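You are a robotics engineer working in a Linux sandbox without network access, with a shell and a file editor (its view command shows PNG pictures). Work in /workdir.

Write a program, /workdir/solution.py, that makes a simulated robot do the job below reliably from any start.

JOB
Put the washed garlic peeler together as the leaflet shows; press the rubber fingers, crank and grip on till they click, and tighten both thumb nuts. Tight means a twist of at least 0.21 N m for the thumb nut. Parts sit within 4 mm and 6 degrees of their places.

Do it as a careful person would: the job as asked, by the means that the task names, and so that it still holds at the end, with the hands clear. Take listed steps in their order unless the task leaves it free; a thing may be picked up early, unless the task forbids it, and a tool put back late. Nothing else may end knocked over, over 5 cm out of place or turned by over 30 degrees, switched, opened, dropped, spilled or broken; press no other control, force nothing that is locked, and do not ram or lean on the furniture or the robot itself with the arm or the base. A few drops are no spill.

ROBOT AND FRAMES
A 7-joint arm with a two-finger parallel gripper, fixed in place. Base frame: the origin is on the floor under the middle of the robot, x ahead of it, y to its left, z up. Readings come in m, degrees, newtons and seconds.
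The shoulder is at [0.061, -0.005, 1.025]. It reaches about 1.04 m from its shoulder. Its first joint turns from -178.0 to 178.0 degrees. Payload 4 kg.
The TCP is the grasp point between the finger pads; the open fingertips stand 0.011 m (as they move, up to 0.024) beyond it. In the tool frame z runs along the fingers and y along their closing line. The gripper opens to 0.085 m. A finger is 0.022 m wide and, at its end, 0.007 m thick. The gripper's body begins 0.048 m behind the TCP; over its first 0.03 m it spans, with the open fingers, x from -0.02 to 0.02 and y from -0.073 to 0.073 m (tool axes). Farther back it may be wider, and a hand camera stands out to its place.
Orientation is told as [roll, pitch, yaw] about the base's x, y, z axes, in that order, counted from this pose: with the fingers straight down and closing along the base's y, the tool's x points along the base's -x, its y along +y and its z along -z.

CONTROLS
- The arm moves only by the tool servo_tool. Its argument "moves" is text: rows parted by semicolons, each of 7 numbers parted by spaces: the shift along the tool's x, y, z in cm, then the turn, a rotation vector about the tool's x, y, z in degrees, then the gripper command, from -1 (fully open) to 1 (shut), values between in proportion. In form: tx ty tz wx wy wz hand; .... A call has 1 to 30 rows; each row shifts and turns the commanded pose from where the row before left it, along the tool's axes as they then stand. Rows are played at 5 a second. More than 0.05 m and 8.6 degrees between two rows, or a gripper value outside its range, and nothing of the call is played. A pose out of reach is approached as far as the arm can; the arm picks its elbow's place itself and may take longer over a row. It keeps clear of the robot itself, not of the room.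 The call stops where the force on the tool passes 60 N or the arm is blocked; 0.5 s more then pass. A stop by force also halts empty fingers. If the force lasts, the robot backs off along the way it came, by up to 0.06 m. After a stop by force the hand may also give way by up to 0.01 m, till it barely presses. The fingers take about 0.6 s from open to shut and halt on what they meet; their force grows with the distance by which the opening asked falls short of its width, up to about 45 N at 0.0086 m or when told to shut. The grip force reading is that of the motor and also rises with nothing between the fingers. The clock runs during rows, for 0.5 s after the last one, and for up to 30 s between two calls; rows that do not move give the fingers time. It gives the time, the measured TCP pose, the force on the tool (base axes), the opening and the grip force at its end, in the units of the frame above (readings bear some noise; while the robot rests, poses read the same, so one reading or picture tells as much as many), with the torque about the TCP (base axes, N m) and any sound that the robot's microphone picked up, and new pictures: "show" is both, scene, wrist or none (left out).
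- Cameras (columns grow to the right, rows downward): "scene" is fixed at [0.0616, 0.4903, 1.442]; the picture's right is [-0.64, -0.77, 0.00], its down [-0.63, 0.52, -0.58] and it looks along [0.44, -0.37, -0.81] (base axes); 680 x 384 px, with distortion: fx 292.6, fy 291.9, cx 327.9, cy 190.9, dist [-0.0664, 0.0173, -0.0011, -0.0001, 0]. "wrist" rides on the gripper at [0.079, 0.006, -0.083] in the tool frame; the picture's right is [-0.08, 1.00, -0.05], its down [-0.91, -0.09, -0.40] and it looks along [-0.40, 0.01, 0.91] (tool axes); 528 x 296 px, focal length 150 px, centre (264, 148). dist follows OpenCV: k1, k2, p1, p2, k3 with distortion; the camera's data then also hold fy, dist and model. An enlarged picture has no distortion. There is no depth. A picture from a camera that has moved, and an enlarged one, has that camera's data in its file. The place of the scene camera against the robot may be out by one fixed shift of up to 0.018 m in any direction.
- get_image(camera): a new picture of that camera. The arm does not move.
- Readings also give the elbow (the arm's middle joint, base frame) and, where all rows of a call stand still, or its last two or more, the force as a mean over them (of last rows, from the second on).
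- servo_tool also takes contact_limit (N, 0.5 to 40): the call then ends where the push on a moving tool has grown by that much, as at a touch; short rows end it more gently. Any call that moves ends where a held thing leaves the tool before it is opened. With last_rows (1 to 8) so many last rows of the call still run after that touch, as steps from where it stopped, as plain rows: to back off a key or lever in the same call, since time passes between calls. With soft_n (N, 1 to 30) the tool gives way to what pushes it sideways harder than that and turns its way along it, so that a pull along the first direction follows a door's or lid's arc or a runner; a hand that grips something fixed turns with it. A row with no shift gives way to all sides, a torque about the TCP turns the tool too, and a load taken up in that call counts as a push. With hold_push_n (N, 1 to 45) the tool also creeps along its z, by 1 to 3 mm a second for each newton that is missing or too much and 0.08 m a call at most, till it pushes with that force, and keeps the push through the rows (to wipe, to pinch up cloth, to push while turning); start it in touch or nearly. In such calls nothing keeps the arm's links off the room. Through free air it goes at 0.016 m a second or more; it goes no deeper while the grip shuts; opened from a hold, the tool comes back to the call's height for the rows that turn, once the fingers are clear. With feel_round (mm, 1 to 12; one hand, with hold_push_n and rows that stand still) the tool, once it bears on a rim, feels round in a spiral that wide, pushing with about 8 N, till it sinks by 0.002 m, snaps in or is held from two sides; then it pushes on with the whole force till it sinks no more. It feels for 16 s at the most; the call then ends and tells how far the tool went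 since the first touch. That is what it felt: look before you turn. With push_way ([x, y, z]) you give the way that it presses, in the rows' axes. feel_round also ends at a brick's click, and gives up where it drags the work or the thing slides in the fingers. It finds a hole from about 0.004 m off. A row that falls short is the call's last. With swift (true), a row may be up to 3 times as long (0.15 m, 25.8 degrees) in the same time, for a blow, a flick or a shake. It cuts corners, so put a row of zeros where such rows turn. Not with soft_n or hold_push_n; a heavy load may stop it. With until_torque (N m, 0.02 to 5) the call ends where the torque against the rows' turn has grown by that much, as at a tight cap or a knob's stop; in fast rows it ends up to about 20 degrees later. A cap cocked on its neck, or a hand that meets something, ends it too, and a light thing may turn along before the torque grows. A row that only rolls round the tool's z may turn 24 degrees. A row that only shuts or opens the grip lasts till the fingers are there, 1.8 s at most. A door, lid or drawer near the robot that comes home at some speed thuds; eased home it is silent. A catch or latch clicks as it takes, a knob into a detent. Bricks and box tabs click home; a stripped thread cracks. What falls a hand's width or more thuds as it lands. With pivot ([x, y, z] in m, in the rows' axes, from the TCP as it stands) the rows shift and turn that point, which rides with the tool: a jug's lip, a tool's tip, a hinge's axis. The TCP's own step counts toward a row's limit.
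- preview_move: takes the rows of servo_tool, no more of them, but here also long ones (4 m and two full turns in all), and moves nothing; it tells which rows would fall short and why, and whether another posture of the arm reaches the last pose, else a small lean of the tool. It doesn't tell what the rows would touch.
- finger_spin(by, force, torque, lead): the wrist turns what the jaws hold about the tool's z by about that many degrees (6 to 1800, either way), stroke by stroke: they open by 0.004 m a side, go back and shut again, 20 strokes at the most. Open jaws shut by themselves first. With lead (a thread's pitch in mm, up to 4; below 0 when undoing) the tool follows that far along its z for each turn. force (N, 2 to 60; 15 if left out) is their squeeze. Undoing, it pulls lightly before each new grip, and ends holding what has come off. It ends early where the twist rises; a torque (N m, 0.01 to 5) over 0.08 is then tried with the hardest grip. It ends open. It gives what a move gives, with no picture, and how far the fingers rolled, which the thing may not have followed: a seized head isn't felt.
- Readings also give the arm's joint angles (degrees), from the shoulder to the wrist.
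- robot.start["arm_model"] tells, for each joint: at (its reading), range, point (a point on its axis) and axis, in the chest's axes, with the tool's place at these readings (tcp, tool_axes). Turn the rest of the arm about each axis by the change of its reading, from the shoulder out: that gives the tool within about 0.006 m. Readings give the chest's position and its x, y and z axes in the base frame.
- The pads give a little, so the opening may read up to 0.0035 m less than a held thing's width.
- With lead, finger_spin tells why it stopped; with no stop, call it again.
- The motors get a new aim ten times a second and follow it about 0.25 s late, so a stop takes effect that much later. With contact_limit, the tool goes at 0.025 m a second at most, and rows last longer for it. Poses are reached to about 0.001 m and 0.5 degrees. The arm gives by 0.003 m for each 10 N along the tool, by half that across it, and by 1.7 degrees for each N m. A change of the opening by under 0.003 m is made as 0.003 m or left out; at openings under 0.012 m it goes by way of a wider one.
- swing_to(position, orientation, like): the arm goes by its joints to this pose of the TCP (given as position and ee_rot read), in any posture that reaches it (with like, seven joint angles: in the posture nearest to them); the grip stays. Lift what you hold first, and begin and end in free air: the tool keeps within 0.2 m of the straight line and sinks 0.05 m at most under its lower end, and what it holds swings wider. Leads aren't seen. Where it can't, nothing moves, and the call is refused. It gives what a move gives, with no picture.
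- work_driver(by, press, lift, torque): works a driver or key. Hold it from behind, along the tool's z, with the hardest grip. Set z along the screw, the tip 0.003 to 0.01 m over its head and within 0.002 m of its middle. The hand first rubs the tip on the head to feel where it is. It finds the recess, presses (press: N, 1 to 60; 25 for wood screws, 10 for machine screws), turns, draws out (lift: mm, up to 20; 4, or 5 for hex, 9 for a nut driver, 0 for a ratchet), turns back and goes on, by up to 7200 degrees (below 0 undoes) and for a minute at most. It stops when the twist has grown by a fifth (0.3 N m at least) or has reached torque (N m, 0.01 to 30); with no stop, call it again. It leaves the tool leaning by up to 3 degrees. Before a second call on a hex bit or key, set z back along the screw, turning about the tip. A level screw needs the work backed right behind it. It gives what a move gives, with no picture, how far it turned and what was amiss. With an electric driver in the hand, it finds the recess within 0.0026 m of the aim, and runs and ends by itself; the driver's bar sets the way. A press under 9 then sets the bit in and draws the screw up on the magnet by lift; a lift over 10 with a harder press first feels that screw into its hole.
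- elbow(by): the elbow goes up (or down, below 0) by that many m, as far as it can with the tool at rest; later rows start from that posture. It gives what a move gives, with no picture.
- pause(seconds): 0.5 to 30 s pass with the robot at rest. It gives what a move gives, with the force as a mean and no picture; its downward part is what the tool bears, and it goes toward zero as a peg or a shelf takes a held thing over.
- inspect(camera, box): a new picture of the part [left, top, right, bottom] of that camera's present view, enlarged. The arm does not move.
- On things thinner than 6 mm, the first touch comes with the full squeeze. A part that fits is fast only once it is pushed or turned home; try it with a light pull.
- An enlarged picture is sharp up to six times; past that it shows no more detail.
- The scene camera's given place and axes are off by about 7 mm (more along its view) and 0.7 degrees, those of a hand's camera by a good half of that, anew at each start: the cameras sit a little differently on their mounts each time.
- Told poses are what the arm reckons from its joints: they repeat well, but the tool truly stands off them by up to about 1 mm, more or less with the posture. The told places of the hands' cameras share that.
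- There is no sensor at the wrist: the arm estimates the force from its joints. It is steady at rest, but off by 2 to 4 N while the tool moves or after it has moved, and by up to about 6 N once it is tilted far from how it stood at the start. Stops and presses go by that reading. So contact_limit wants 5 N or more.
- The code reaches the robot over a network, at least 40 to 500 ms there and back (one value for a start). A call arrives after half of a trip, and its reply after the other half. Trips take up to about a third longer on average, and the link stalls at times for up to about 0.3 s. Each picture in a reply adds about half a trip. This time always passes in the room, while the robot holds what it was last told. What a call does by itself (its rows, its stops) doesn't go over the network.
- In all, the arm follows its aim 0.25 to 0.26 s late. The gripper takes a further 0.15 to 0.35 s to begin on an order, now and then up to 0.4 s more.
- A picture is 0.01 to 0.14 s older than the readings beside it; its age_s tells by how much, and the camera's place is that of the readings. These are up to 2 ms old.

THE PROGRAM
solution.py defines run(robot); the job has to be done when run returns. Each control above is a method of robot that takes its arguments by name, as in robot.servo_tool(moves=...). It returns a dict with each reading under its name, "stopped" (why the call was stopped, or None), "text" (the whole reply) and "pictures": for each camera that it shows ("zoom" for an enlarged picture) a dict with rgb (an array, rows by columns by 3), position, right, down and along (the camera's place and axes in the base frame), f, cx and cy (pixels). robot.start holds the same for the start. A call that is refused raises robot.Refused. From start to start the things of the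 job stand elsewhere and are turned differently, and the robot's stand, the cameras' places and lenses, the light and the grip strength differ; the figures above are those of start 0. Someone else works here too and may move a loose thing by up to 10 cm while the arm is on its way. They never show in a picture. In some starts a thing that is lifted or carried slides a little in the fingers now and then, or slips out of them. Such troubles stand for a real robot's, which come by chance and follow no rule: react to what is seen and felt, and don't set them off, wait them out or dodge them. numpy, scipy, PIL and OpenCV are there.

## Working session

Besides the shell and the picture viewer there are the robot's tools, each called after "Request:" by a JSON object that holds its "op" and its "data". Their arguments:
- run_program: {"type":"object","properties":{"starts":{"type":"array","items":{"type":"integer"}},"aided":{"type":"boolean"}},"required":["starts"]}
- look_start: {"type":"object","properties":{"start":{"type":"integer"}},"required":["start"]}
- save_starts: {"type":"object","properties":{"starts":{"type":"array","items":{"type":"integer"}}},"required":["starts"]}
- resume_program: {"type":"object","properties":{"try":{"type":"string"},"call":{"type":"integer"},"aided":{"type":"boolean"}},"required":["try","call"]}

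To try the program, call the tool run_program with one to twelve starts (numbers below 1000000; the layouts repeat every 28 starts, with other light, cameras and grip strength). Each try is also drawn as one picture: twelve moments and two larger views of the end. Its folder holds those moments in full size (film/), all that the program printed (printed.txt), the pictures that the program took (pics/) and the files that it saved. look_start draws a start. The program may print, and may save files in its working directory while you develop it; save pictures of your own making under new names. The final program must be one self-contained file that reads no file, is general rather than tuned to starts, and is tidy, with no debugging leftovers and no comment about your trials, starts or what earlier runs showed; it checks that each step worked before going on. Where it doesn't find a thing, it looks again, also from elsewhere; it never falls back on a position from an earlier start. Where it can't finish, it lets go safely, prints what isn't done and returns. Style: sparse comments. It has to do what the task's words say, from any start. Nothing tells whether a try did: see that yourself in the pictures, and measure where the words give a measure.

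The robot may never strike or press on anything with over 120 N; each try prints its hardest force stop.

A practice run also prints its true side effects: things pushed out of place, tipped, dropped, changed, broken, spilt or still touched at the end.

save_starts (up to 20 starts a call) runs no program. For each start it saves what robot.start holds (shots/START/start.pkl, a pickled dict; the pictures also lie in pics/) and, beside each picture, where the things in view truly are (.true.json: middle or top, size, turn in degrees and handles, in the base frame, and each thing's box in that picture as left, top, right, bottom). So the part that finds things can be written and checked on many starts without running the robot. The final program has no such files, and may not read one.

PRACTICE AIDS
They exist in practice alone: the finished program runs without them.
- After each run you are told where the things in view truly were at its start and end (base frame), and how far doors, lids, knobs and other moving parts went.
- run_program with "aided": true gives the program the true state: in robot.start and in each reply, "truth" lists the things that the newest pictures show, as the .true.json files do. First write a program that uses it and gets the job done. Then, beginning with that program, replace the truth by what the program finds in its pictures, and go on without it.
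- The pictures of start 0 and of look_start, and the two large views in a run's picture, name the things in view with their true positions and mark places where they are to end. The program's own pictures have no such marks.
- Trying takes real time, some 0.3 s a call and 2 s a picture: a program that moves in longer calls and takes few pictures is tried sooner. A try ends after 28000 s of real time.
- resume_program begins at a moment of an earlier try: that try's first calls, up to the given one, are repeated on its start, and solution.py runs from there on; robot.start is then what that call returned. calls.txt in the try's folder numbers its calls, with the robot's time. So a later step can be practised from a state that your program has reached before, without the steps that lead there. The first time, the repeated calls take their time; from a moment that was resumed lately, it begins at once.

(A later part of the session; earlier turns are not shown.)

View /workdir/runs/035_start252/film.png

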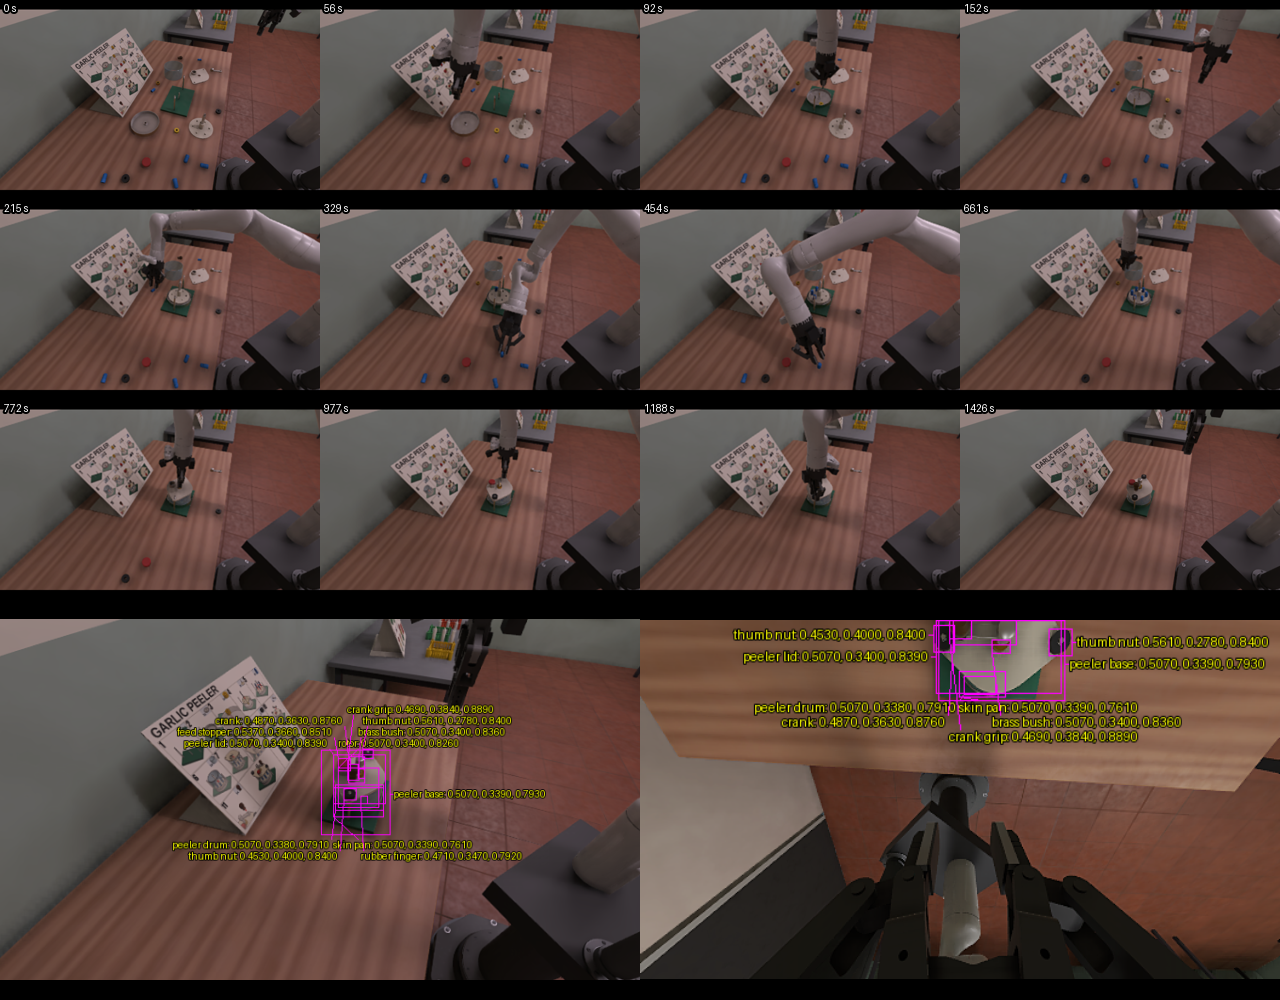

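Request:
{"op": "run_program", "data": {"starts": [254,255,256,257,258,259,260,261,263,264,265,266]}}

```text
start 254: the program ran to its end; ended at 1505 s after 763 calls; force stops 0; side effects: none; picture: runs/036_start254/film.png
truly, at the start (base frame, m): peeler base middle [0.436, 0.362, 0.796], turned -48.0 degrees; skin pan middle [0.31, 0.533, 0.749], turned 141.0 degrees; thrust collar middle [0.254, 0.692, 0.744], turned -139.0 degrees; rotor middle [0.226, 0.407, 0.791], turned -40.0 degrees; peeler drum middle [0.633, 0.29, 0.776], turned -40.0 degrees; peeler lid middle [0.541, 0.107, 0.75], turned 9.0 degrees; brass bush middle [0.516, 0.522, 0.747], turned 45.0 degrees; feed stopper middle [0.077, 0.62, 0.75], turned 173.0 degrees; rubber finger middle [0.347, 0.208, 0.746], turned -5.0 degrees; rubber finger middle [0.309, 0.318, 0.746], turned -69.0 degrees; rubber finger middle [0.165, 0.519, 0.746], turned -22.0 degrees; rubber finger middle [0.051, 0.524, 0.746], turned -96.0 degrees; rubber finger middle [0.497, 0.566, 0.746], turned 26.0 degrees; rubber finger middle [0.865, 0.414, 0.746], turned -101.0 degrees; thumb nut middle [0.7, 0.153, 0.745], turned -38.0 degrees; thumb nut middle [0.232, 0.771, 0.745], turned -82.0 degrees
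truly, at the end (base frame, m): peeler base middle [0.436, 0.362, 0.796], turned -48.0 degrees; skin pan middle [0.436, 0.361, 0.763], turned 122.0 degrees; rotor middle [0.436, 0.362, 0.829], turned -36.0 degrees; peeler drum middle [0.436, 0.362, 0.793], turned -85.0 degrees; peeler lid middle [0.436, 0.361, 0.842], turned 132.0 degrees; brass bush middle [0.436, 0.362, 0.839], turned 58.0 degrees; feed stopper middle [0.466, 0.389, 0.854], turned 159.0 degrees; thumb nut middle [0.38, 0.423, 0.844], turned 145.0 degrees; thumb nut middle [0.492, 0.3, 0.843], turned 95.0 degrees; crank middle [0.416, 0.386, 0.88], turned 130.0 degrees; crank grip middle [0.397, 0.408, 0.893], turned 51.0 degrees
Trying again: the arm was stopped on its way: stopped in row 6: the held thing left the tool; the commanded pose is now the measured one
The peeler is together and both nuts are tight.

start 255: the program ran to its end; ended at 1292 s after 721 calls; force stops 0; side effects: none; picture: runs/036_start255/film.png
truly, at the start (base frame, m): peeler base middle [0.518, 0.358, 0.788], turned -30.0 degrees; skin pan middle [0.365, 0.515, 0.744], turned -63.0 degrees; thrust collar middle [0.108, 0.403, 0.74], turned -98.0 degrees; rotor middle [0.726, 0.182, 0.784], turned -53.0 degrees; peeler drum middle [0.326, 0.35, 0.769], turned 77.0 degrees; peeler lid middle [0.621, -0.026, 0.745], turned 125.0 degrees; brass bush middle [0.589, 0.43, 0.742], turned -51.0 degrees; feed stopper middle [0.535, 0.173, 0.745], turned 50.0 degrees; rubber finger middle [0.337, 0.155, 0.741], turned 150.0 degrees; rubber finger middle [0.162, 0.453, 0.741], turned 143.0 degrees; rubber finger middle [0.373, 0.141, 0.741], turned 159.0 degrees; rubber finger middle [0.252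, 0.519, 0.741], turned -156.0 degrees; rubber finger middle [0.469, 0.166, 0.741], turned -105.0 degrees; rubber finger middle [0.424, 0.199, 0.741], turned 145.0 degrees; thumb nut middle [0.367, 0.266, 0.74], turned 61.0 degrees; thumb nut middle [0.382, 0.725, 0.74], turned 155.0 degrees
truly, at the end (base frame, m): peeler base middle [0.519, 0.358, 0.788], turned -30.0 degrees; skin pan middle [0.518, 0.359, 0.757], turned -63.0 degrees; rotor middle [0.518, 0.358, 0.82], turned -54.0 degrees; peeler drum middle [0.518, 0.359, 0.786], turned -43.0 degrees; peeler lid middle [0.519, 0.359, 0.832], turned 150.0 degrees; brass bush middle [0.518, 0.359, 0.829], turned -22.0 degrees; feed stopper middle [0.538, 0.391, 0.843], turned -10.0 degrees; thumb nut middle [0.451, 0.398, 0.833], turned -42.0 degrees; thumb nut middle [0.586, 0.318, 0.833], turned 105.0 degrees; crank middle [0.495, 0.374, 0.868], turned 148.0 degrees; crank grip middle [0.472, 0.388, 0.88], turned -90.0 degrees
Trying again: the finger isn't where it was seen
The peeler is together and both nuts are tight.

start 256: the program ran to its end; ended at 1535 s after 741 calls; force stops 0; side effects: none; picture: runs/036_start256/film.png
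truly, at the start (base frame, m): peeler base middle [0.535, -0.072, 0.79], turned -173.0 degrees; skin pan middle [0.38, -0.556, 0.745], turned 109.0 degrees; thrust collar middle [0.438, 0.235, 0.74], turned 93.0 degrees; rotor middle [0.419, 0.086, 0.786], turned 20.0 degrees; peeler drum middle [0.329, -0.164, 0.77], turned 18.0 degrees; peeler lid middle [0.77, 0.149, 0.746], turned -108.0 degrees; brass bush middle [0.318, 0.111, 0.743], turned -114.0 degrees; feed stopper middle [0.553, 0.094, 0.746], turned 36.0 degrees; rubber finger middle [0.619, -0.182, 0.742], turned 169.0 degrees; rubber finger middle [0.369, -0.072, 0.742], turned 159.0 degrees; rubber finger middle [0.62, -0.51, 0.742], turned 150.0 degrees; rubber finger middle [0.439, -0.336, 0.742], turned -51.0 degrees; rubber finger middle [0.333, -0.007, 0.742], turned -13.0 degrees; rubber finger middle [0.29, -0.052, 0.742], turned -16.0 degrees; thumb nut middle [0.663, 0.049, 0.741], turned -46.0 degrees; thumb nut middle [0.292, 0.069, 0.741], turned 161.0 degrees
truly, at the end (base frame, m): peeler base middle [0.535, -0.072, 0.79], turned -173.0 degrees; skin pan middle [0.535, -0.072, 0.758], turned -176.0 degrees; rotor middle [0.535, -0.072, 0.822], turned 15.0 degrees; peeler drum middle [0.536, -0.073, 0.788], turned -12.0 degrees; peeler lid middle [0.535, -0.072, 0.835], turned -173.0 degrees; feed stopper middle [0.531, -0.034, 0.847], turned -114.0 degrees; rubber finger middle [0.545, -0.036, 0.789], turned 106.0 degrees; rubber finger middle [0.51, -0.046, 0.789], turned -71.0 degrees; thumb nut middle [0.615, -0.061, 0.836], turned -53.0 degrees; thumb nut middle [0.455, -0.082, 0.836], turned 139.0 degrees; crank middle [0.507, -0.076, 0.872], turned -171.0 degrees; crank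 grip middle [0.48, -0.08, 0.885], turned -155.0 degrees
The peeler is together and both nuts are tight.

start 257: the program ran to its end; ended at 1323 s after 703 calls; force stops 0; side effects: none; picture: runs/036_start257/film.png
truly, at the start (base frame, m): peeler base middle [0.569, -0.21, 0.798], turned -91.0 degrees; skin pan middle [0.371, -0.378, 0.755], turned 158.0 degrees; thrust collar middle [0.393, -0.074, 0.75], turned 142.0 degrees; rotor middle [0.406, 0.024, 0.794], turned -169.0 degrees; peeler drum middle [0.522, -0.39, 0.779], turned -20.0 degrees; peeler lid middle [0.391, -0.168, 0.756], turned -122.0 degrees; brass bush middle [0.341, -0.077, 0.752], turned 113.0 degrees; feed stopper middle [0.546, -0.066, 0.756], turned -164.0 degrees; rubber finger middle [0.573, 0.073, 0.752], turned 8.0 degrees; rubber finger middle [0.576, 0.125, 0.752], turned -8.0 degrees; rubber finger middle [0.368, 0.212, 0.752], turned 110.0 degrees; rubber finger middle [0.601, 0.002, 0.752], turned -54.0 degrees; rubber finger middle [0.465, -0.608, 0.752], turned 172.0 degrees; rubber finger middle [0.637, 0.274, 0.752], turned -73.0 degrees; thumb nut middle [0.278, -0.213, 0.751], turned 152.0 degrees; thumb nut middle [0.299, -0.134, 0.751], turned 91.0 degrees
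truly, at the end (base frame, m): peeler base middle [0.569, -0.21, 0.798], turned -91.0 degrees; skin pan middle [0.569, -0.21, 0.768], turned 97.0 degrees; rotor middle [0.569, -0.211, 0.83], turned -171.0 degrees; peeler drum middle [0.57, -0.21, 0.796], turned -96.0 degrees; peeler lid middle [0.569, -0.21, 0.842], turned -91.0 degrees; brass bush middle [0.569, -0.211, 0.839], turned 144.0 degrees; feed stopper middle [0.533, -0.21, 0.853], turned 76.0 degrees; thumb nut middle [0.568, -0.288, 0.843], turned -147.0 degrees; thumb nut middle [0.57, -0.132, 0.843], turned -134.0 degrees; crank middle [0.569, -0.24, 0.877], turned -89.0 degrees; crank grip middle [0.57, -0.267, 0.889], turned 168.0 degrees
Trying again: the finger isn't where it was seen
The peeler is together and both nuts are tight.

start 258: the program ran to its end; ended at 1452 s after 749 calls; force stops 0; side effects: none; picture: runs/036_start258/film.png
truly, at the start (base frame, m): peeler base middle [0.441, -0.114, 0.799], turned -87.0 degrees; skin pan middle [0.348, -0.367, 0.755], turned 70.0 degrees; thrust collar middle [0.341, -0.23, 0.75], turned -125.0 degrees; rotor middle [0.349, 0.086, 0.795], turned 103.0 degrees; peeler drum middle [0.563, -0.306, 0.78], turned -68.0 degrees; peeler lid middle [0.522, 0.172, 0.756], turned -2.0 degrees; brass bush middle [0.34, -0.031, 0.752], turned 67.0 degrees; feed stopper middle [0.586, -0.026, 0.756], turned 113.0 degrees; rubber finger middle [0.667, 0.17, 0.752], turned -65.0 degrees; rubber finger middle [0.551, -0.553, 0.752], turned -58.0 degrees; rubber finger middle [0.294, 0.197, 0.752], turned 173.0 degrees; rubber finger middle [0.682, -0.158, 0.752], turned 16.0 degrees; rubber finger middle [0.341, 0.19, 0.752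], turned 173.0 degrees; rubber finger middle [0.317, -0.145, 0.752], turned 174.0 degrees; thumb nut middle [0.439, 0.081, 0.751], turned 45.0 degrees; thumb nut middle [0.452, 0.345, 0.751], turned 27.0 degrees
truly, at the end (base frame, m): peeler base middle [0.442, -0.114, 0.799], turned -87.0 degrees; skin pan middle [0.442, -0.114, 0.768], turned -110.0 degrees; rotor middle [0.441, -0.113, 0.832], turned 101.0 degrees; peeler drum middle [0.443, -0.113, 0.797], turned 54.0 degrees; peeler lid middle [0.442, -0.113, 0.844], turned 93.0 degrees; brass bush middle [0.442, -0.113, 0.841], turned 97.0 degrees; feed stopper middle [0.48, -0.111, 0.856], turned 143.0 degrees; thumb nut middle [0.437, -0.034, 0.845], turned 176.0 degrees; thumb nut middle [0.446, -0.194, 0.845], turned 116.0 degrees; crank middle [0.441, -0.084, 0.881], turned 91.0 degrees; crank grip middle [0.44, -0.057, 0.893], turned -166.0 degrees; leaflet middle [0.811, -0.061, 0.872], turned -89.0 degrees
Trying again: the finger isn't where it was seen
Trying again: the arm was stopped on its way: stopped in row 1: the held thing left the tool; the commanded pose is now the measured one
Trying again: the arm was stopped on its way: stopped in row 14: the held thing left the tool; the commanded pose is now the measured one
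Trying again: the arm was stopped on its way: stopped in row 5: the held thing left the tool; the commanded pose is now the measured one
Trying again: the arm was stopped on its way: stopped in row 7: the held thing left the tool; the commanded pose is now the measured one
The peeler is together and both nuts are tight.

start 259: the program ran to its end; ended at 1923 s after 783 calls; force stops 0; side effects: none; picture: runs/036_start259/film.png
truly, at the start (base frame, m): peeler base middle [0.481, -0.156, 0.794], turned -92.0 degrees; skin pan middle [0.489, 0.067, 0.75], turned -68.0 degrees; thrust collar middle [0.656, -0.303, 0.745], turned -40.0 degrees; rotor middle [0.483, -0.418, 0.789], turned -149.0 degrees; peeler drum middle [0.505, 0.298, 0.775], turned 74.0 degrees; peeler lid middle [0.307, -0.299, 0.751], turned -72.0 degrees; brass bush middle [0.629, -0.232, 0.747], turned -86.0 degrees; feed stopper middle [0.312, 0.093, 0.751], turned -19.0 degrees; rubber finger middle [0.681, -0.137, 0.747], turned 42.0 degrees; rubber finger middle [0.276, 0.007, 0.747], turned 9.0 degrees; rubber finger middle [0.476, -0.561, 0.747], turned -8.0 degrees; rubber finger middle [0.747, 0.168, 0.747], turned -137.0 degrees; rubber finger middle [0.612, -0.13, 0.747], turned -82.0 degrees; rubber finger middle [0.577, -0.19, 0.747], turned 0.0 degrees; thumb nut middle [0.679, 0.184, 0.746], turned -94.0 degrees; thumb nut middle [0.404, 0.034, 0.746], turned 121.0 degrees
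truly, at the end (base frame, m): peeler base middle [0.481, -0.156, 0.794], turned -92.0 degrees; skin pan middle [0.481, -0.156, 0.763], turned -129.0 degrees; rotor middle [0.481, -0.155, 0.825], turned -152.0 degrees; peeler drum middle [0.481, -0.155, 0.791], turned 134.0 degrees; peeler lid middle [0.481, -0.156, 0.838], turned 88.0 degrees; brass bush middle [0.481, -0.155, 0.835], turned -74.0 degrees; feed stopper middle [0.519, -0.157, 0.849], turned 11.0 degrees; rubber finger middle [0.45, -0.173, 0.794], turned 83.0 degrees; thumb nut middle [0.478, -0.235, 0.839], turned 107.0 degrees; thumb nut middle [0.484, -0.078, 0.839], turned -24.0 degrees; crank middle [0.482, -0.127, 0.873], turned 89.0 degrees; crank grip middle [0.483, -0.099, 0.885], turned 73.0 degrees
The peeler is together and both nuts are tight.

start 260: the program ran to its end; ended at 1539 s after 728 calls; force stops 0; side effects: none; picture: runs/036_start260/film.png
truly, at the start (base frame, m): peeler base middle [0.515, -0.212, 0.802], turned 179.0 degrees; skin pan middle [0.563, 0.0, 0.758], turned -117.0 degrees; thrust collar middle [0.328, -0.122, 0.753], turned 64.0 degrees; rotor middle [0.576, -0.396, 0.798], turned -142.0 degrees; peeler drum middle [0.375, 0.038, 0.783], turned -113.0 degrees; peeler lid middle [0.355, -0.485, 0.759], turned -58.0 degrees; brass bush middle [0.707, 0.131, 0.755], turned -158.0 degrees; feed stopper middle [0.494, 0.205, 0.759], turned -174.0 degrees; rubber finger middle [0.651, -0.189, 0.754], turned 18.0 degrees; rubber finger middle [0.389, 0.145, 0.754], turned -2.0 degrees; rubber finger middle [0.488, -0.609, 0.754], turned 131.0 degrees; rubber finger middle [0.356, -0.217, 0.754], turned 170.0 degrees; rubber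 finger middle [0.427, -0.039, 0.754], turned -59.0 degrees; rubber finger middle [0.542, 0.102, 0.754], turned -129.0 degrees; thumb nut middle [0.699, 0.052, 0.754], turned 0.0 degrees; thumb nut middle [0.498, -0.107, 0.754], turned -77.0 degrees
truly, at the end (base frame, m): peeler base middle [0.515, -0.212, 0.802], turned 179.0 degrees; skin pan middle [0.516, -0.212, 0.771], turned -102.0 degrees; rotor middle [0.516, -0.212, 0.834], turned -137.0 degrees; peeler drum middle [0.515, -0.211, 0.8], turned -83.0 degrees; peeler lid middle [0.515, -0.212, 0.846], turned -1.0 degrees; brass bush middle [0.516, -0.212, 0.843], turned 127.0 degrees; feed stopper middle [0.515, -0.25, 0.858], turned 126.0 degrees; thumb nut middle [0.595, -0.214, 0.847], turned -58.0 degrees; thumb nut middle [0.436, -0.211, 0.847], turned 68.0 degrees; crank middle [0.544, -0.212, 0.883], turned -1.0 degrees; crank grip middle [0.572, -0.213, 0.895], turned 166.0 degrees
Trying again: the pan isn't where it was seen
The peeler is together and both nuts are tight.

start 261: the program ran to its end; ended at 1448 s after 728 calls; force stops 0; side effects: none; picture: runs/036_start261/film.png
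truly, at the start (base frame, m): peeler base middle [0.389, 0.356, 0.792], turned -55.0 degrees; skin pan middle [0.483, 0.127, 0.749], turned -51.0 degrees; thrust collar middle [0.181, 0.408, 0.744], turned 35.0 degrees; rotor middle [0.077, 0.559, 0.788], turned 21.0 degrees; peeler drum middle [0.63, 0.269, 0.773], turned 59.0 degrees; peeler lid middle [0.239, 0.536, 0.75], turned -28.0 degrees; brass bush middle [0.514, 0.272, 0.747], turned -103.0 degrees; feed stopper middle [0.554, 0.356, 0.75], turned 88.0 degrees; rubber finger middle [0.213, 0.649, 0.746], turned 6.0 degrees; rubber finger middle [0.206, 0.28, 0.746], turned -109.0 degrees; rubber finger middle [0.124, 0.666, 0.746], turned 127.0 degrees; rubber finger middle [0.395, 0.626, 0.746], turned -173.0 degrees; rubber finger middle [0.761, 0.292, 0.746], turned -146.0 degrees; rubber finger middle [0.299, 0.649, 0.746], turned -43.0 degrees; thumb nut middle [0.441, 0.489, 0.745], turned 51.0 degrees; thumb nut middle [0.154, 0.459, 0.745], turned 56.0 degrees
truly, at the end (base frame, m): peeler base middle [0.389, 0.356, 0.792], turned -55.0 degrees; skin pan middle [0.39, 0.357, 0.762], turned 39.0 degrees; rotor middle [0.39, 0.356, 0.823], turned 9.0 degrees; peeler drum middle [0.391, 0.356, 0.79], turned 14.0 degrees; peeler lid middle [0.39, 0.356, 0.836], turned -55.0 degrees; brass bush middle [0.39, 0.356, 0.833], turned -74.0 degrees; feed stopper middle [0.36, 0.336, 0.847], turned 102.0 degrees; thumb nut middle [0.345, 0.42, 0.837], turned 136.0 degrees; thumb nut middle [0.434, 0.293, 0.837], turned 133.0 degrees; crank middle [0.406, 0.333, 0.871], turned -54.0 degrees; crank grip middle [0.422, 0.311, 0.883], turned -77.0 degrees
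The peeler is together and both nuts are tight.

start 263: the program ran to its end; ended at 1311 s after 658 calls; force stops 0; side effects: none; picture: runs/036_start263/film.png
truly, at the start (base frame, m): peeler base middle [0.514, -0.048, 0.794], turned -178.0 degrees; skin pan middle [0.503, 0.212, 0.749], turned 180.0 degrees; thrust collar middle [0.46, 0.086, 0.744], turned 24.0 degrees; rotor middle [0.315, 0.193, 0.79], turned -124.0 degrees; peeler drum middle [0.532, -0.213, 0.775], turned -97.0 degrees; peeler lid middle [0.353, -0.329, 0.75], turned 36.0 degrees; brass bush middle [0.411, -0.192, 0.747], turned 91.0 degrees; feed stopper middle [0.574, -0.313, 0.75], turned -103.0 degrees; rubber finger middle [0.31, -0.099, 0.746], turned 82.0 degrees; rubber finger middle [0.439, 0.313, 0.746], turned 155.0 degrees; rubber finger middle [0.326, -0.033, 0.746], turned -40.0 degrees; rubber finger middle [0.651, 0.246, 0.746], turned -116.0 degrees; rubber finger middle [0.564, 0.08, 0.746], turned -92.0 degrees; rubber finger middle [0.283, 0.012, 0.746], turned 33.0 degrees; thumb nut middle [0.379, -0.133, 0.745], turned 20.0 degrees; thumb nut middle [0.371, 0.327, 0.745], turned 85.0 degrees
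truly, at the end (base frame, m): peeler base middle [0.514, -0.048, 0.794], turned -178.0 degrees; skin pan middle [0.514, -0.047, 0.763], turned 135.0 degrees; rotor middle [0.514, -0.047, 0.827], turned -118.0 degrees; peeler drum middle [0.514, -0.047, 0.792], turned -21.0 degrees; peeler lid middle [0.513, -0.047, 0.84], turned 2.0 degrees; brass bush middle [0.514, -0.047, 0.837], turned 22.0 degrees; feed stopper middle [0.515, -0.086, 0.851], turned -43.0 degrees; thumb nut middle [0.595, -0.045, 0.841], turned 179.0 degrees; thumb nut middle [0.433, -0.05, 0.841], turned 173.0 degrees; crank middle [0.543, -0.046, 0.877], turned 2.0 degrees; crank grip middle [0.571, -0.046, 0.89], turned 176.0 degrees
The peeler is together and both nuts are tight.

start 264: the program ran to its end; ended at 1371 s after 692 calls; force stops 0; side effects: none; picture: runs/036_start264/film.png
truly, at the start (base frame, m): peeler base middle [0.472, 0.296, 0.804], turned -42.0 degrees; skin pan middle [0.386, 0.462, 0.76], turned -22.0 degrees; thrust collar middle [0.777, 0.19, 0.755], turned -99.0 degrees; rotor middle [0.211, 0.313, 0.8], turned -55.0 degrees; peeler drum middle [0.615, 0.363, 0.785], turned 64.0 degrees; peeler lid middle [0.55, 0.0, 0.761], turned -22.0 degrees; brass bush middle [0.402, 0.171, 0.758], turned 115.0 degrees; feed stopper middle [0.365, 0.643, 0.761], turned -37.0 degrees; rubber finger middle [0.283, 0.175, 0.757], turned -164.0 degrees; rubber finger middle [0.308, 0.253, 0.757], turned 62.0 degrees; rubber finger middle [0.238, 0.49, 0.757], turned 0.0 degrees; rubber finger middle [0.291, 0.535, 0.757], turned -4.0 degrees; rubber finger middle [0.721, -0.079, 0.757], turned 46.0 degrees; rubber finger middle [0.37,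 0.227, 0.757], turned 41.0 degrees; thumb nut middle [0.487, 0.557, 0.756], turned 161.0 degrees; thumb nut middle [0.075, 0.445, 0.756], turned 124.0 degrees
truly, at the end (base frame, m): peeler base middle [0.472, 0.296, 0.804], turned -42.0 degrees; skin pan middle [0.472, 0.297, 0.773], turned 83.0 degrees; rotor middle [0.471, 0.296, 0.836], turned -49.0 degrees; peeler drum middle [0.473, 0.297, 0.802], turned 108.0 degrees; peeler lid middle [0.472, 0.296, 0.849], turned 138.0 degrees; brass bush middle [0.472, 0.297, 0.846], turned 158.0 degrees; feed stopper middle [0.498, 0.325, 0.86], turned -21.0 degrees; thumb nut middle [0.412, 0.349, 0.85], turned 31.0 degrees; thumb nut middle [0.531, 0.243, 0.85], turned -37.0 degrees; crank middle [0.451, 0.316, 0.885], turned 136.0 degrees; crank grip middle [0.431, 0.335, 0.898], turned -75.0 degrees
Trying again: the jaws didn't get the finger
The peeler is together and both nuts are tight.

start 265: the program ran to its end; ended at 1781 s after 767 calls; force stops 0; side effects: none; picture: runs/036_start265/film.png
truly, at the start (base frame, m): peeler base middle [0.484, 0.379, 0.801], turned -124.0 degrees; skin pan middle [0.611, 0.034, 0.756], turned 163.0 degrees; thrust collar middle [0.321, 0.347, 0.751], turned -168.0 degrees; rotor middle [0.694, 0.34, 0.797], turned 87.0 degrees; peeler drum middle [0.193, 0.449, 0.782], turned 156.0 degrees; peeler lid middle [0.358, 0.552, 0.757], turned 83.0 degrees; brass bush middle [0.291, 0.671, 0.753], turned 166.0 degrees; feed stopper middle [0.106, 0.639, 0.757], turned 105.0 degrees; rubber finger middle [0.334, 0.28, 0.752], turned -32.0 degrees; rubber finger middle [0.423, 0.207, 0.752], turned -158.0 degrees; rubber finger middle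 [0.31, 0.774, 0.752], turned -118.0 degrees; rubber finger middle [0.192, 0.614, 0.752], turned 68.0 degrees; rubber finger middle [0.317, 0.237, 0.752], turned 126.0 degrees; rubber finger middle [0.818, 0.27, 0.752], turned -7.0 degrees; thumb nut middle [0.176, 0.58, 0.752], turned -115.0 degrees; thumb nut middle [0.555, 0.214, 0.752], turned -97.0 degrees
truly, at the end (base frame, m): peeler base middle [0.484, 0.379, 0.801], turned -124.0 degrees; skin pan middle [0.485, 0.38, 0.769], turned -122.0 degrees; rotor middle [0.485, 0.379, 0.835], turned 87.0 degrees; peeler drum middle [0.485, 0.38, 0.799], turned 126.0 degrees; peeler lid middle [0.485, 0.379, 0.848], turned 56.0 degrees; brass bush middle [0.486, 0.38, 0.845], turned 150.0 degrees; feed stopper middle [0.518, 0.357, 0.86], turned 15.0 degrees; thumb nut middle [0.438, 0.31, 0.849], turned -120.0 degrees; thumb nut middle [0.531, 0.447, 0.849], turned -165.0 degrees; crank middle [0.503, 0.403, 0.886], turned 54.0 degrees; crank grip middle [0.52, 0.427, 0.898], turned -47.0 degrees
The peeler is together and both nuts are tight.

start 266: the program ran to its end; ended at 1610 s after 771 calls; force stops 0; side effects: none; picture: runs/036_start266/film.png
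truly, at the start (base frame, m): peeler base middle [0.519, 0.324, 0.795], turned -23.0 degrees; skin pan middle [0.35, 0.579, 0.75], turned 41.0 degrees; thrust collar middle [0.604, 0.428, 0.745], turned 43.0 degrees; rotor middle [0.252, 0.38, 0.79], turned 10.0 degrees; peeler drum middle [0.727, 0.258, 0.775], turned 144.0 degrees; peeler lid middle [0.573, 0.06, 0.751], turned -73.0 degrees; brass bush middle [0.195, 0.512, 0.748], turned -16.0 degrees; feed stopper middle [0.675, 0.403, 0.751], turned 55.0 degrees; rubber finger middle [0.479, 0.167, 0.747], turned 76.0 degrees; rubber finger middle [0.304, 0.706, 0.747], turned -120.0 degrees; rubber finger middle [0.251, 0.527, 0.747], turned -129.0 degrees; rubber finger middle [0.46, 0.498, 0.747], turned 68.0 degrees; rubber finger middle [0.377, 0.351, 0.747], turned 57.0 degrees; rubber finger middle [0.354, 0.281, 0.747], turned -179.0 degrees; thumb nut middle [0.444, 0.23, 0.746], turned -107.0 degrees; thumb nut middle [0.411, 0.434, 0.746], turned -31.0 degrees
truly, at the end (base frame, m): peeler base middle [0.519, 0.324, 0.795], turned -23.0 degrees; skin pan middle [0.519, 0.325, 0.763], turned 57.0 degrees; rotor middle [0.519, 0.324, 0.827], turned 8.0 degrees; peeler drum middle [0.519, 0.325, 0.792], turned -156.0 degrees; peeler lid middle [0.519, 0.325, 0.84], turned -23.0 degrees; brass bush middle [0.52, 0.325, 0.837], turned 59.0 degrees; feed stopper middle [0.504, 0.29, 0.851], turned 10.0 degrees; thumb nut middle [0.445, 0.356, 0.841], turned -93.0 degrees; thumb nut middle [0.592, 0.293, 0.841], turned 81.0 degrees; crank middle [0.546, 0.313, 0.876], turned -23.0 degrees; crank grip middle [0.572, 0.302, 0.888], turned -11.0 degrees
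Trying again: the collar isn't where it was seen
The peeler is together and both nuts are tight.
```

```bash
cd /workdir; cmp solution.py runs/036_start254/solution.py && cmp solution.py <(cat src/[0-9]*.py) && echo same; ls runs/036_start256; head -3 runs/036_start256/calls.txt | cut -c1-200; grep finger_spin runs/036_start256/calls.txt | tail -4 | cut -c1-250; for d in runs/036_*; do echo $d snap $(grep -c snap $d/calls.txt) leant $(grep -c "leant\|blocked" $d/calls.txt) torque $(grep -c "torque asked" $d/calls.txt) left $(grep -c "left the tool" $d/printed.txt); done; ls runs/036_start256/pics | grep png | tail -40 | tr '\n' ' '
```

```text
same
calls.txt
film
film.png
pics
printed.txt
solution.py
1 0.2 s get_image
2 7.2 s servo_tool
3 15.3 s swing_to
642 1315.7 s finger_spin
647 1354.2 s finger_spin
652 1374.4 s finger_spin
657 1394.0 s finger_spin
runs/036_start254 snap 0 leant 0 torque 0 left 1
runs/036_start255 snap 0 leant 0 torque 0 left 0
runs/036_start256 snap 0 leant 0 torque 0 left 0
runs/036_start257 snap 0 leant 0 torque 0 left 0
runs/036_start258 snap 0 leant 0 torque 0 left 4
runs/036_start259 snap 0 leant 0 torque 0 left 0
runs/036_start260 snap 0 leant 0 torque 0 left 0
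runs/036_start261 snap 0 leant 0 torque 0 left 0
runs/036_start263 snap 0 leant 0 torque 0 left 0
runs/036_start264 snap 0 leant 0 torque 0 left 0
runs/036_start265 snap 0 leant 0 torque 0 left 0
runs/036_start266 snap 0 leant 0 torque 0 left 0
607_zoom.png 610_zoom.png 614_zoom.png 620_zoom.png 622_zoom.png 630_zoom.png 632_zoom.png 634_zoom.png 637_zoom.png 641_zoom.png 645_zoom.png 652_zoom.png 656_zoom.png 659_zoom.png 662_zoom.png 670_zoom.png 672_zoom.png 681_zoom.png 683_zoom.png 718_zoom.png 720_zoom.png 722_zoom.png 724_zoom.png 726_zoom.png 729_zoom.png 733_zoom.png 738_zoom.png 741_zoom.png 751_zoom.png 754_zoom.png 757_zoom.png 759_zoom.png 761_zoom.png 765_zoom.png 769_zoom.png 774_zoom.png 781_zoom.png 785_zoom.png 788_zoom.png 791_zoom.png 
```

View /workdir/runs/036_start256/film.png

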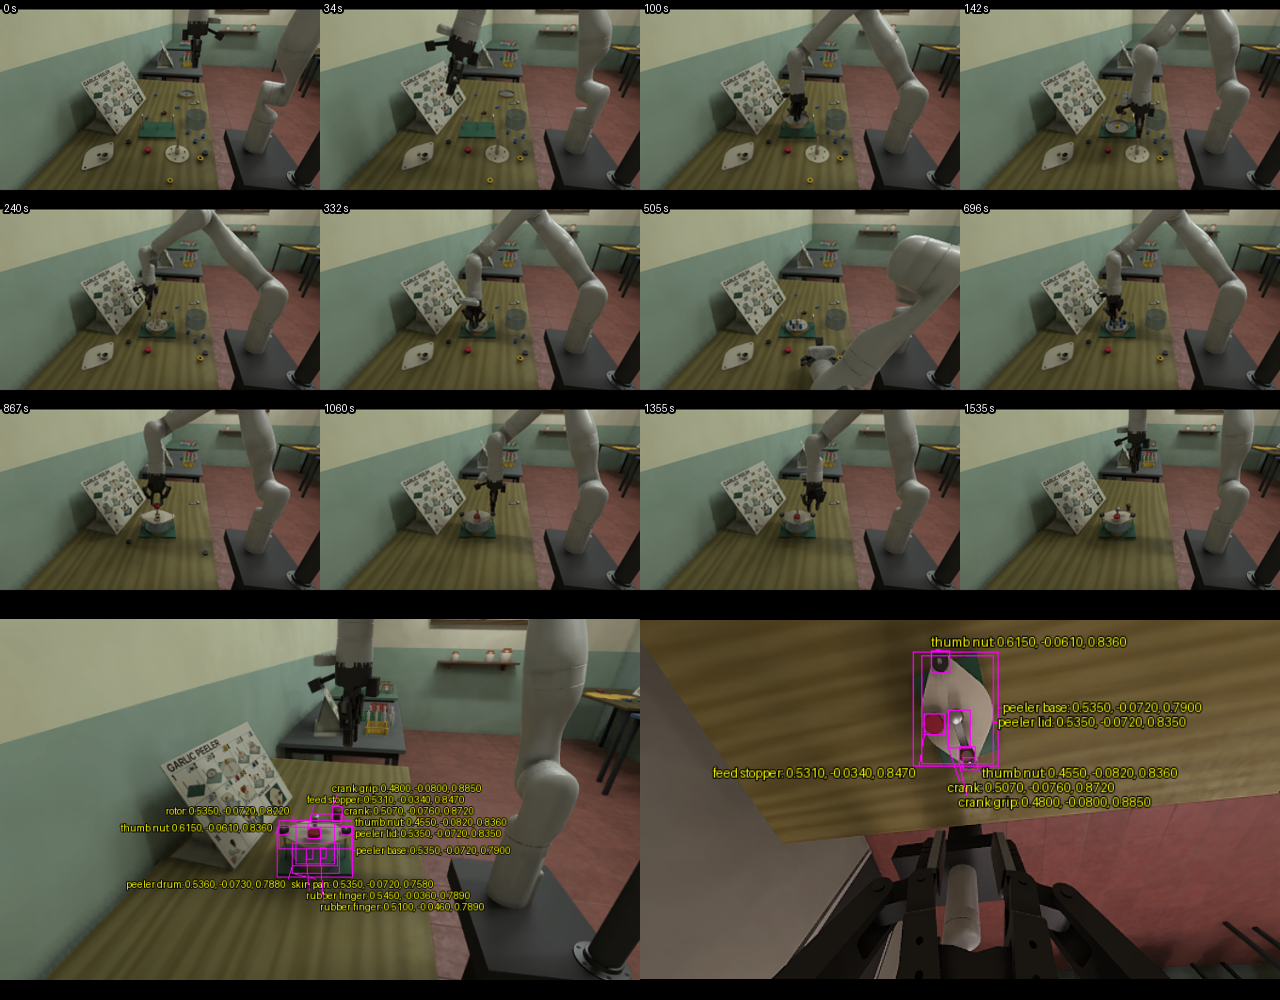

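```bash
cd /workdir && python - <<'E'
import cv2, numpy as np, glob
fs=sorted(glob.glob('runs/036_start256/pics/*_zoom.png'))[-24::2]
def cell(f):
    im=cv2.imread(f); s=min(320/im.shape[1],240/im.shape[0]); im=cv2.resize(im,None,fx=s,fy=s,interpolation=cv2.INTER_AREA)
    out=np.zeros((240,320,3),np.uint8); out[:im.shape[0],:im.shape[1]]=im[:240,:320]; cv2.putText(out,f[-12:-9],(2,16),0,.55,(0,255,255),1); return out
c=list(map(cell,fs)); cv2.imwrite('v/bush256.png',np.vstack([np.hstack(c[k:k+4]) for k in (0,4,8)]))
E
cmp solution.py runs/036_start256/solution.py && echo final unchanged
```

```text
final unchanged
```

View /workdir/v/bush256.png

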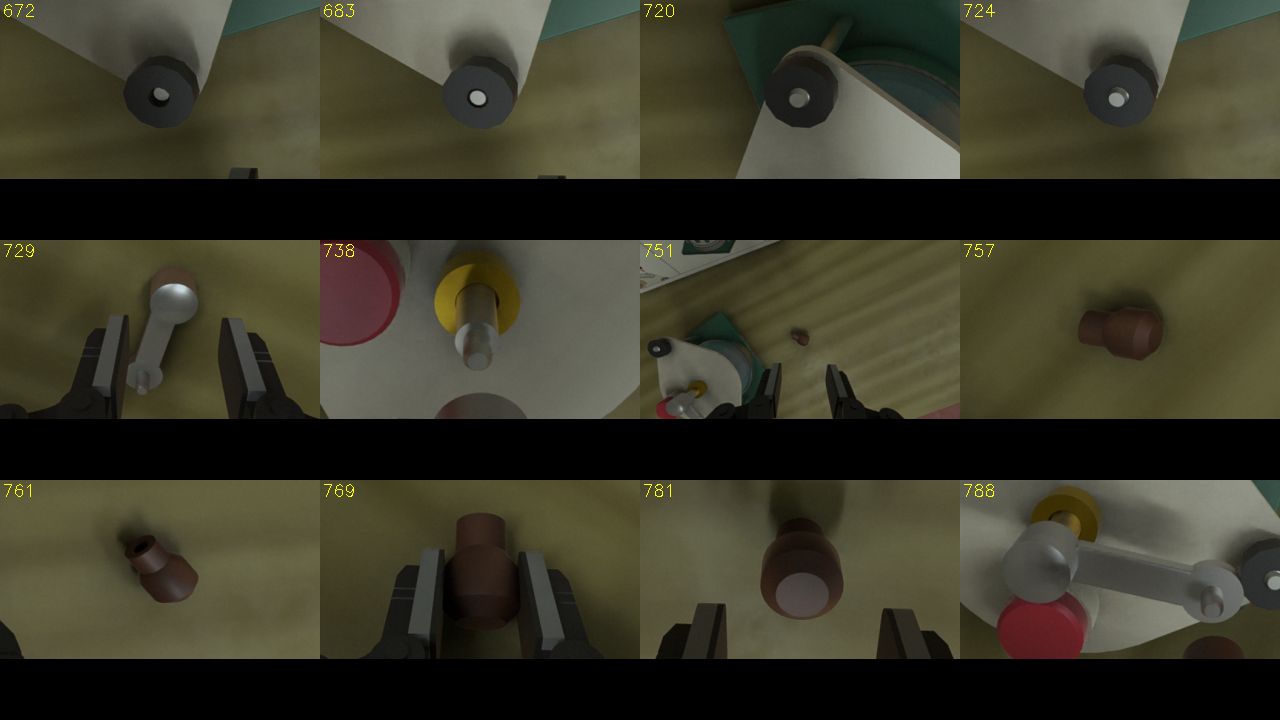

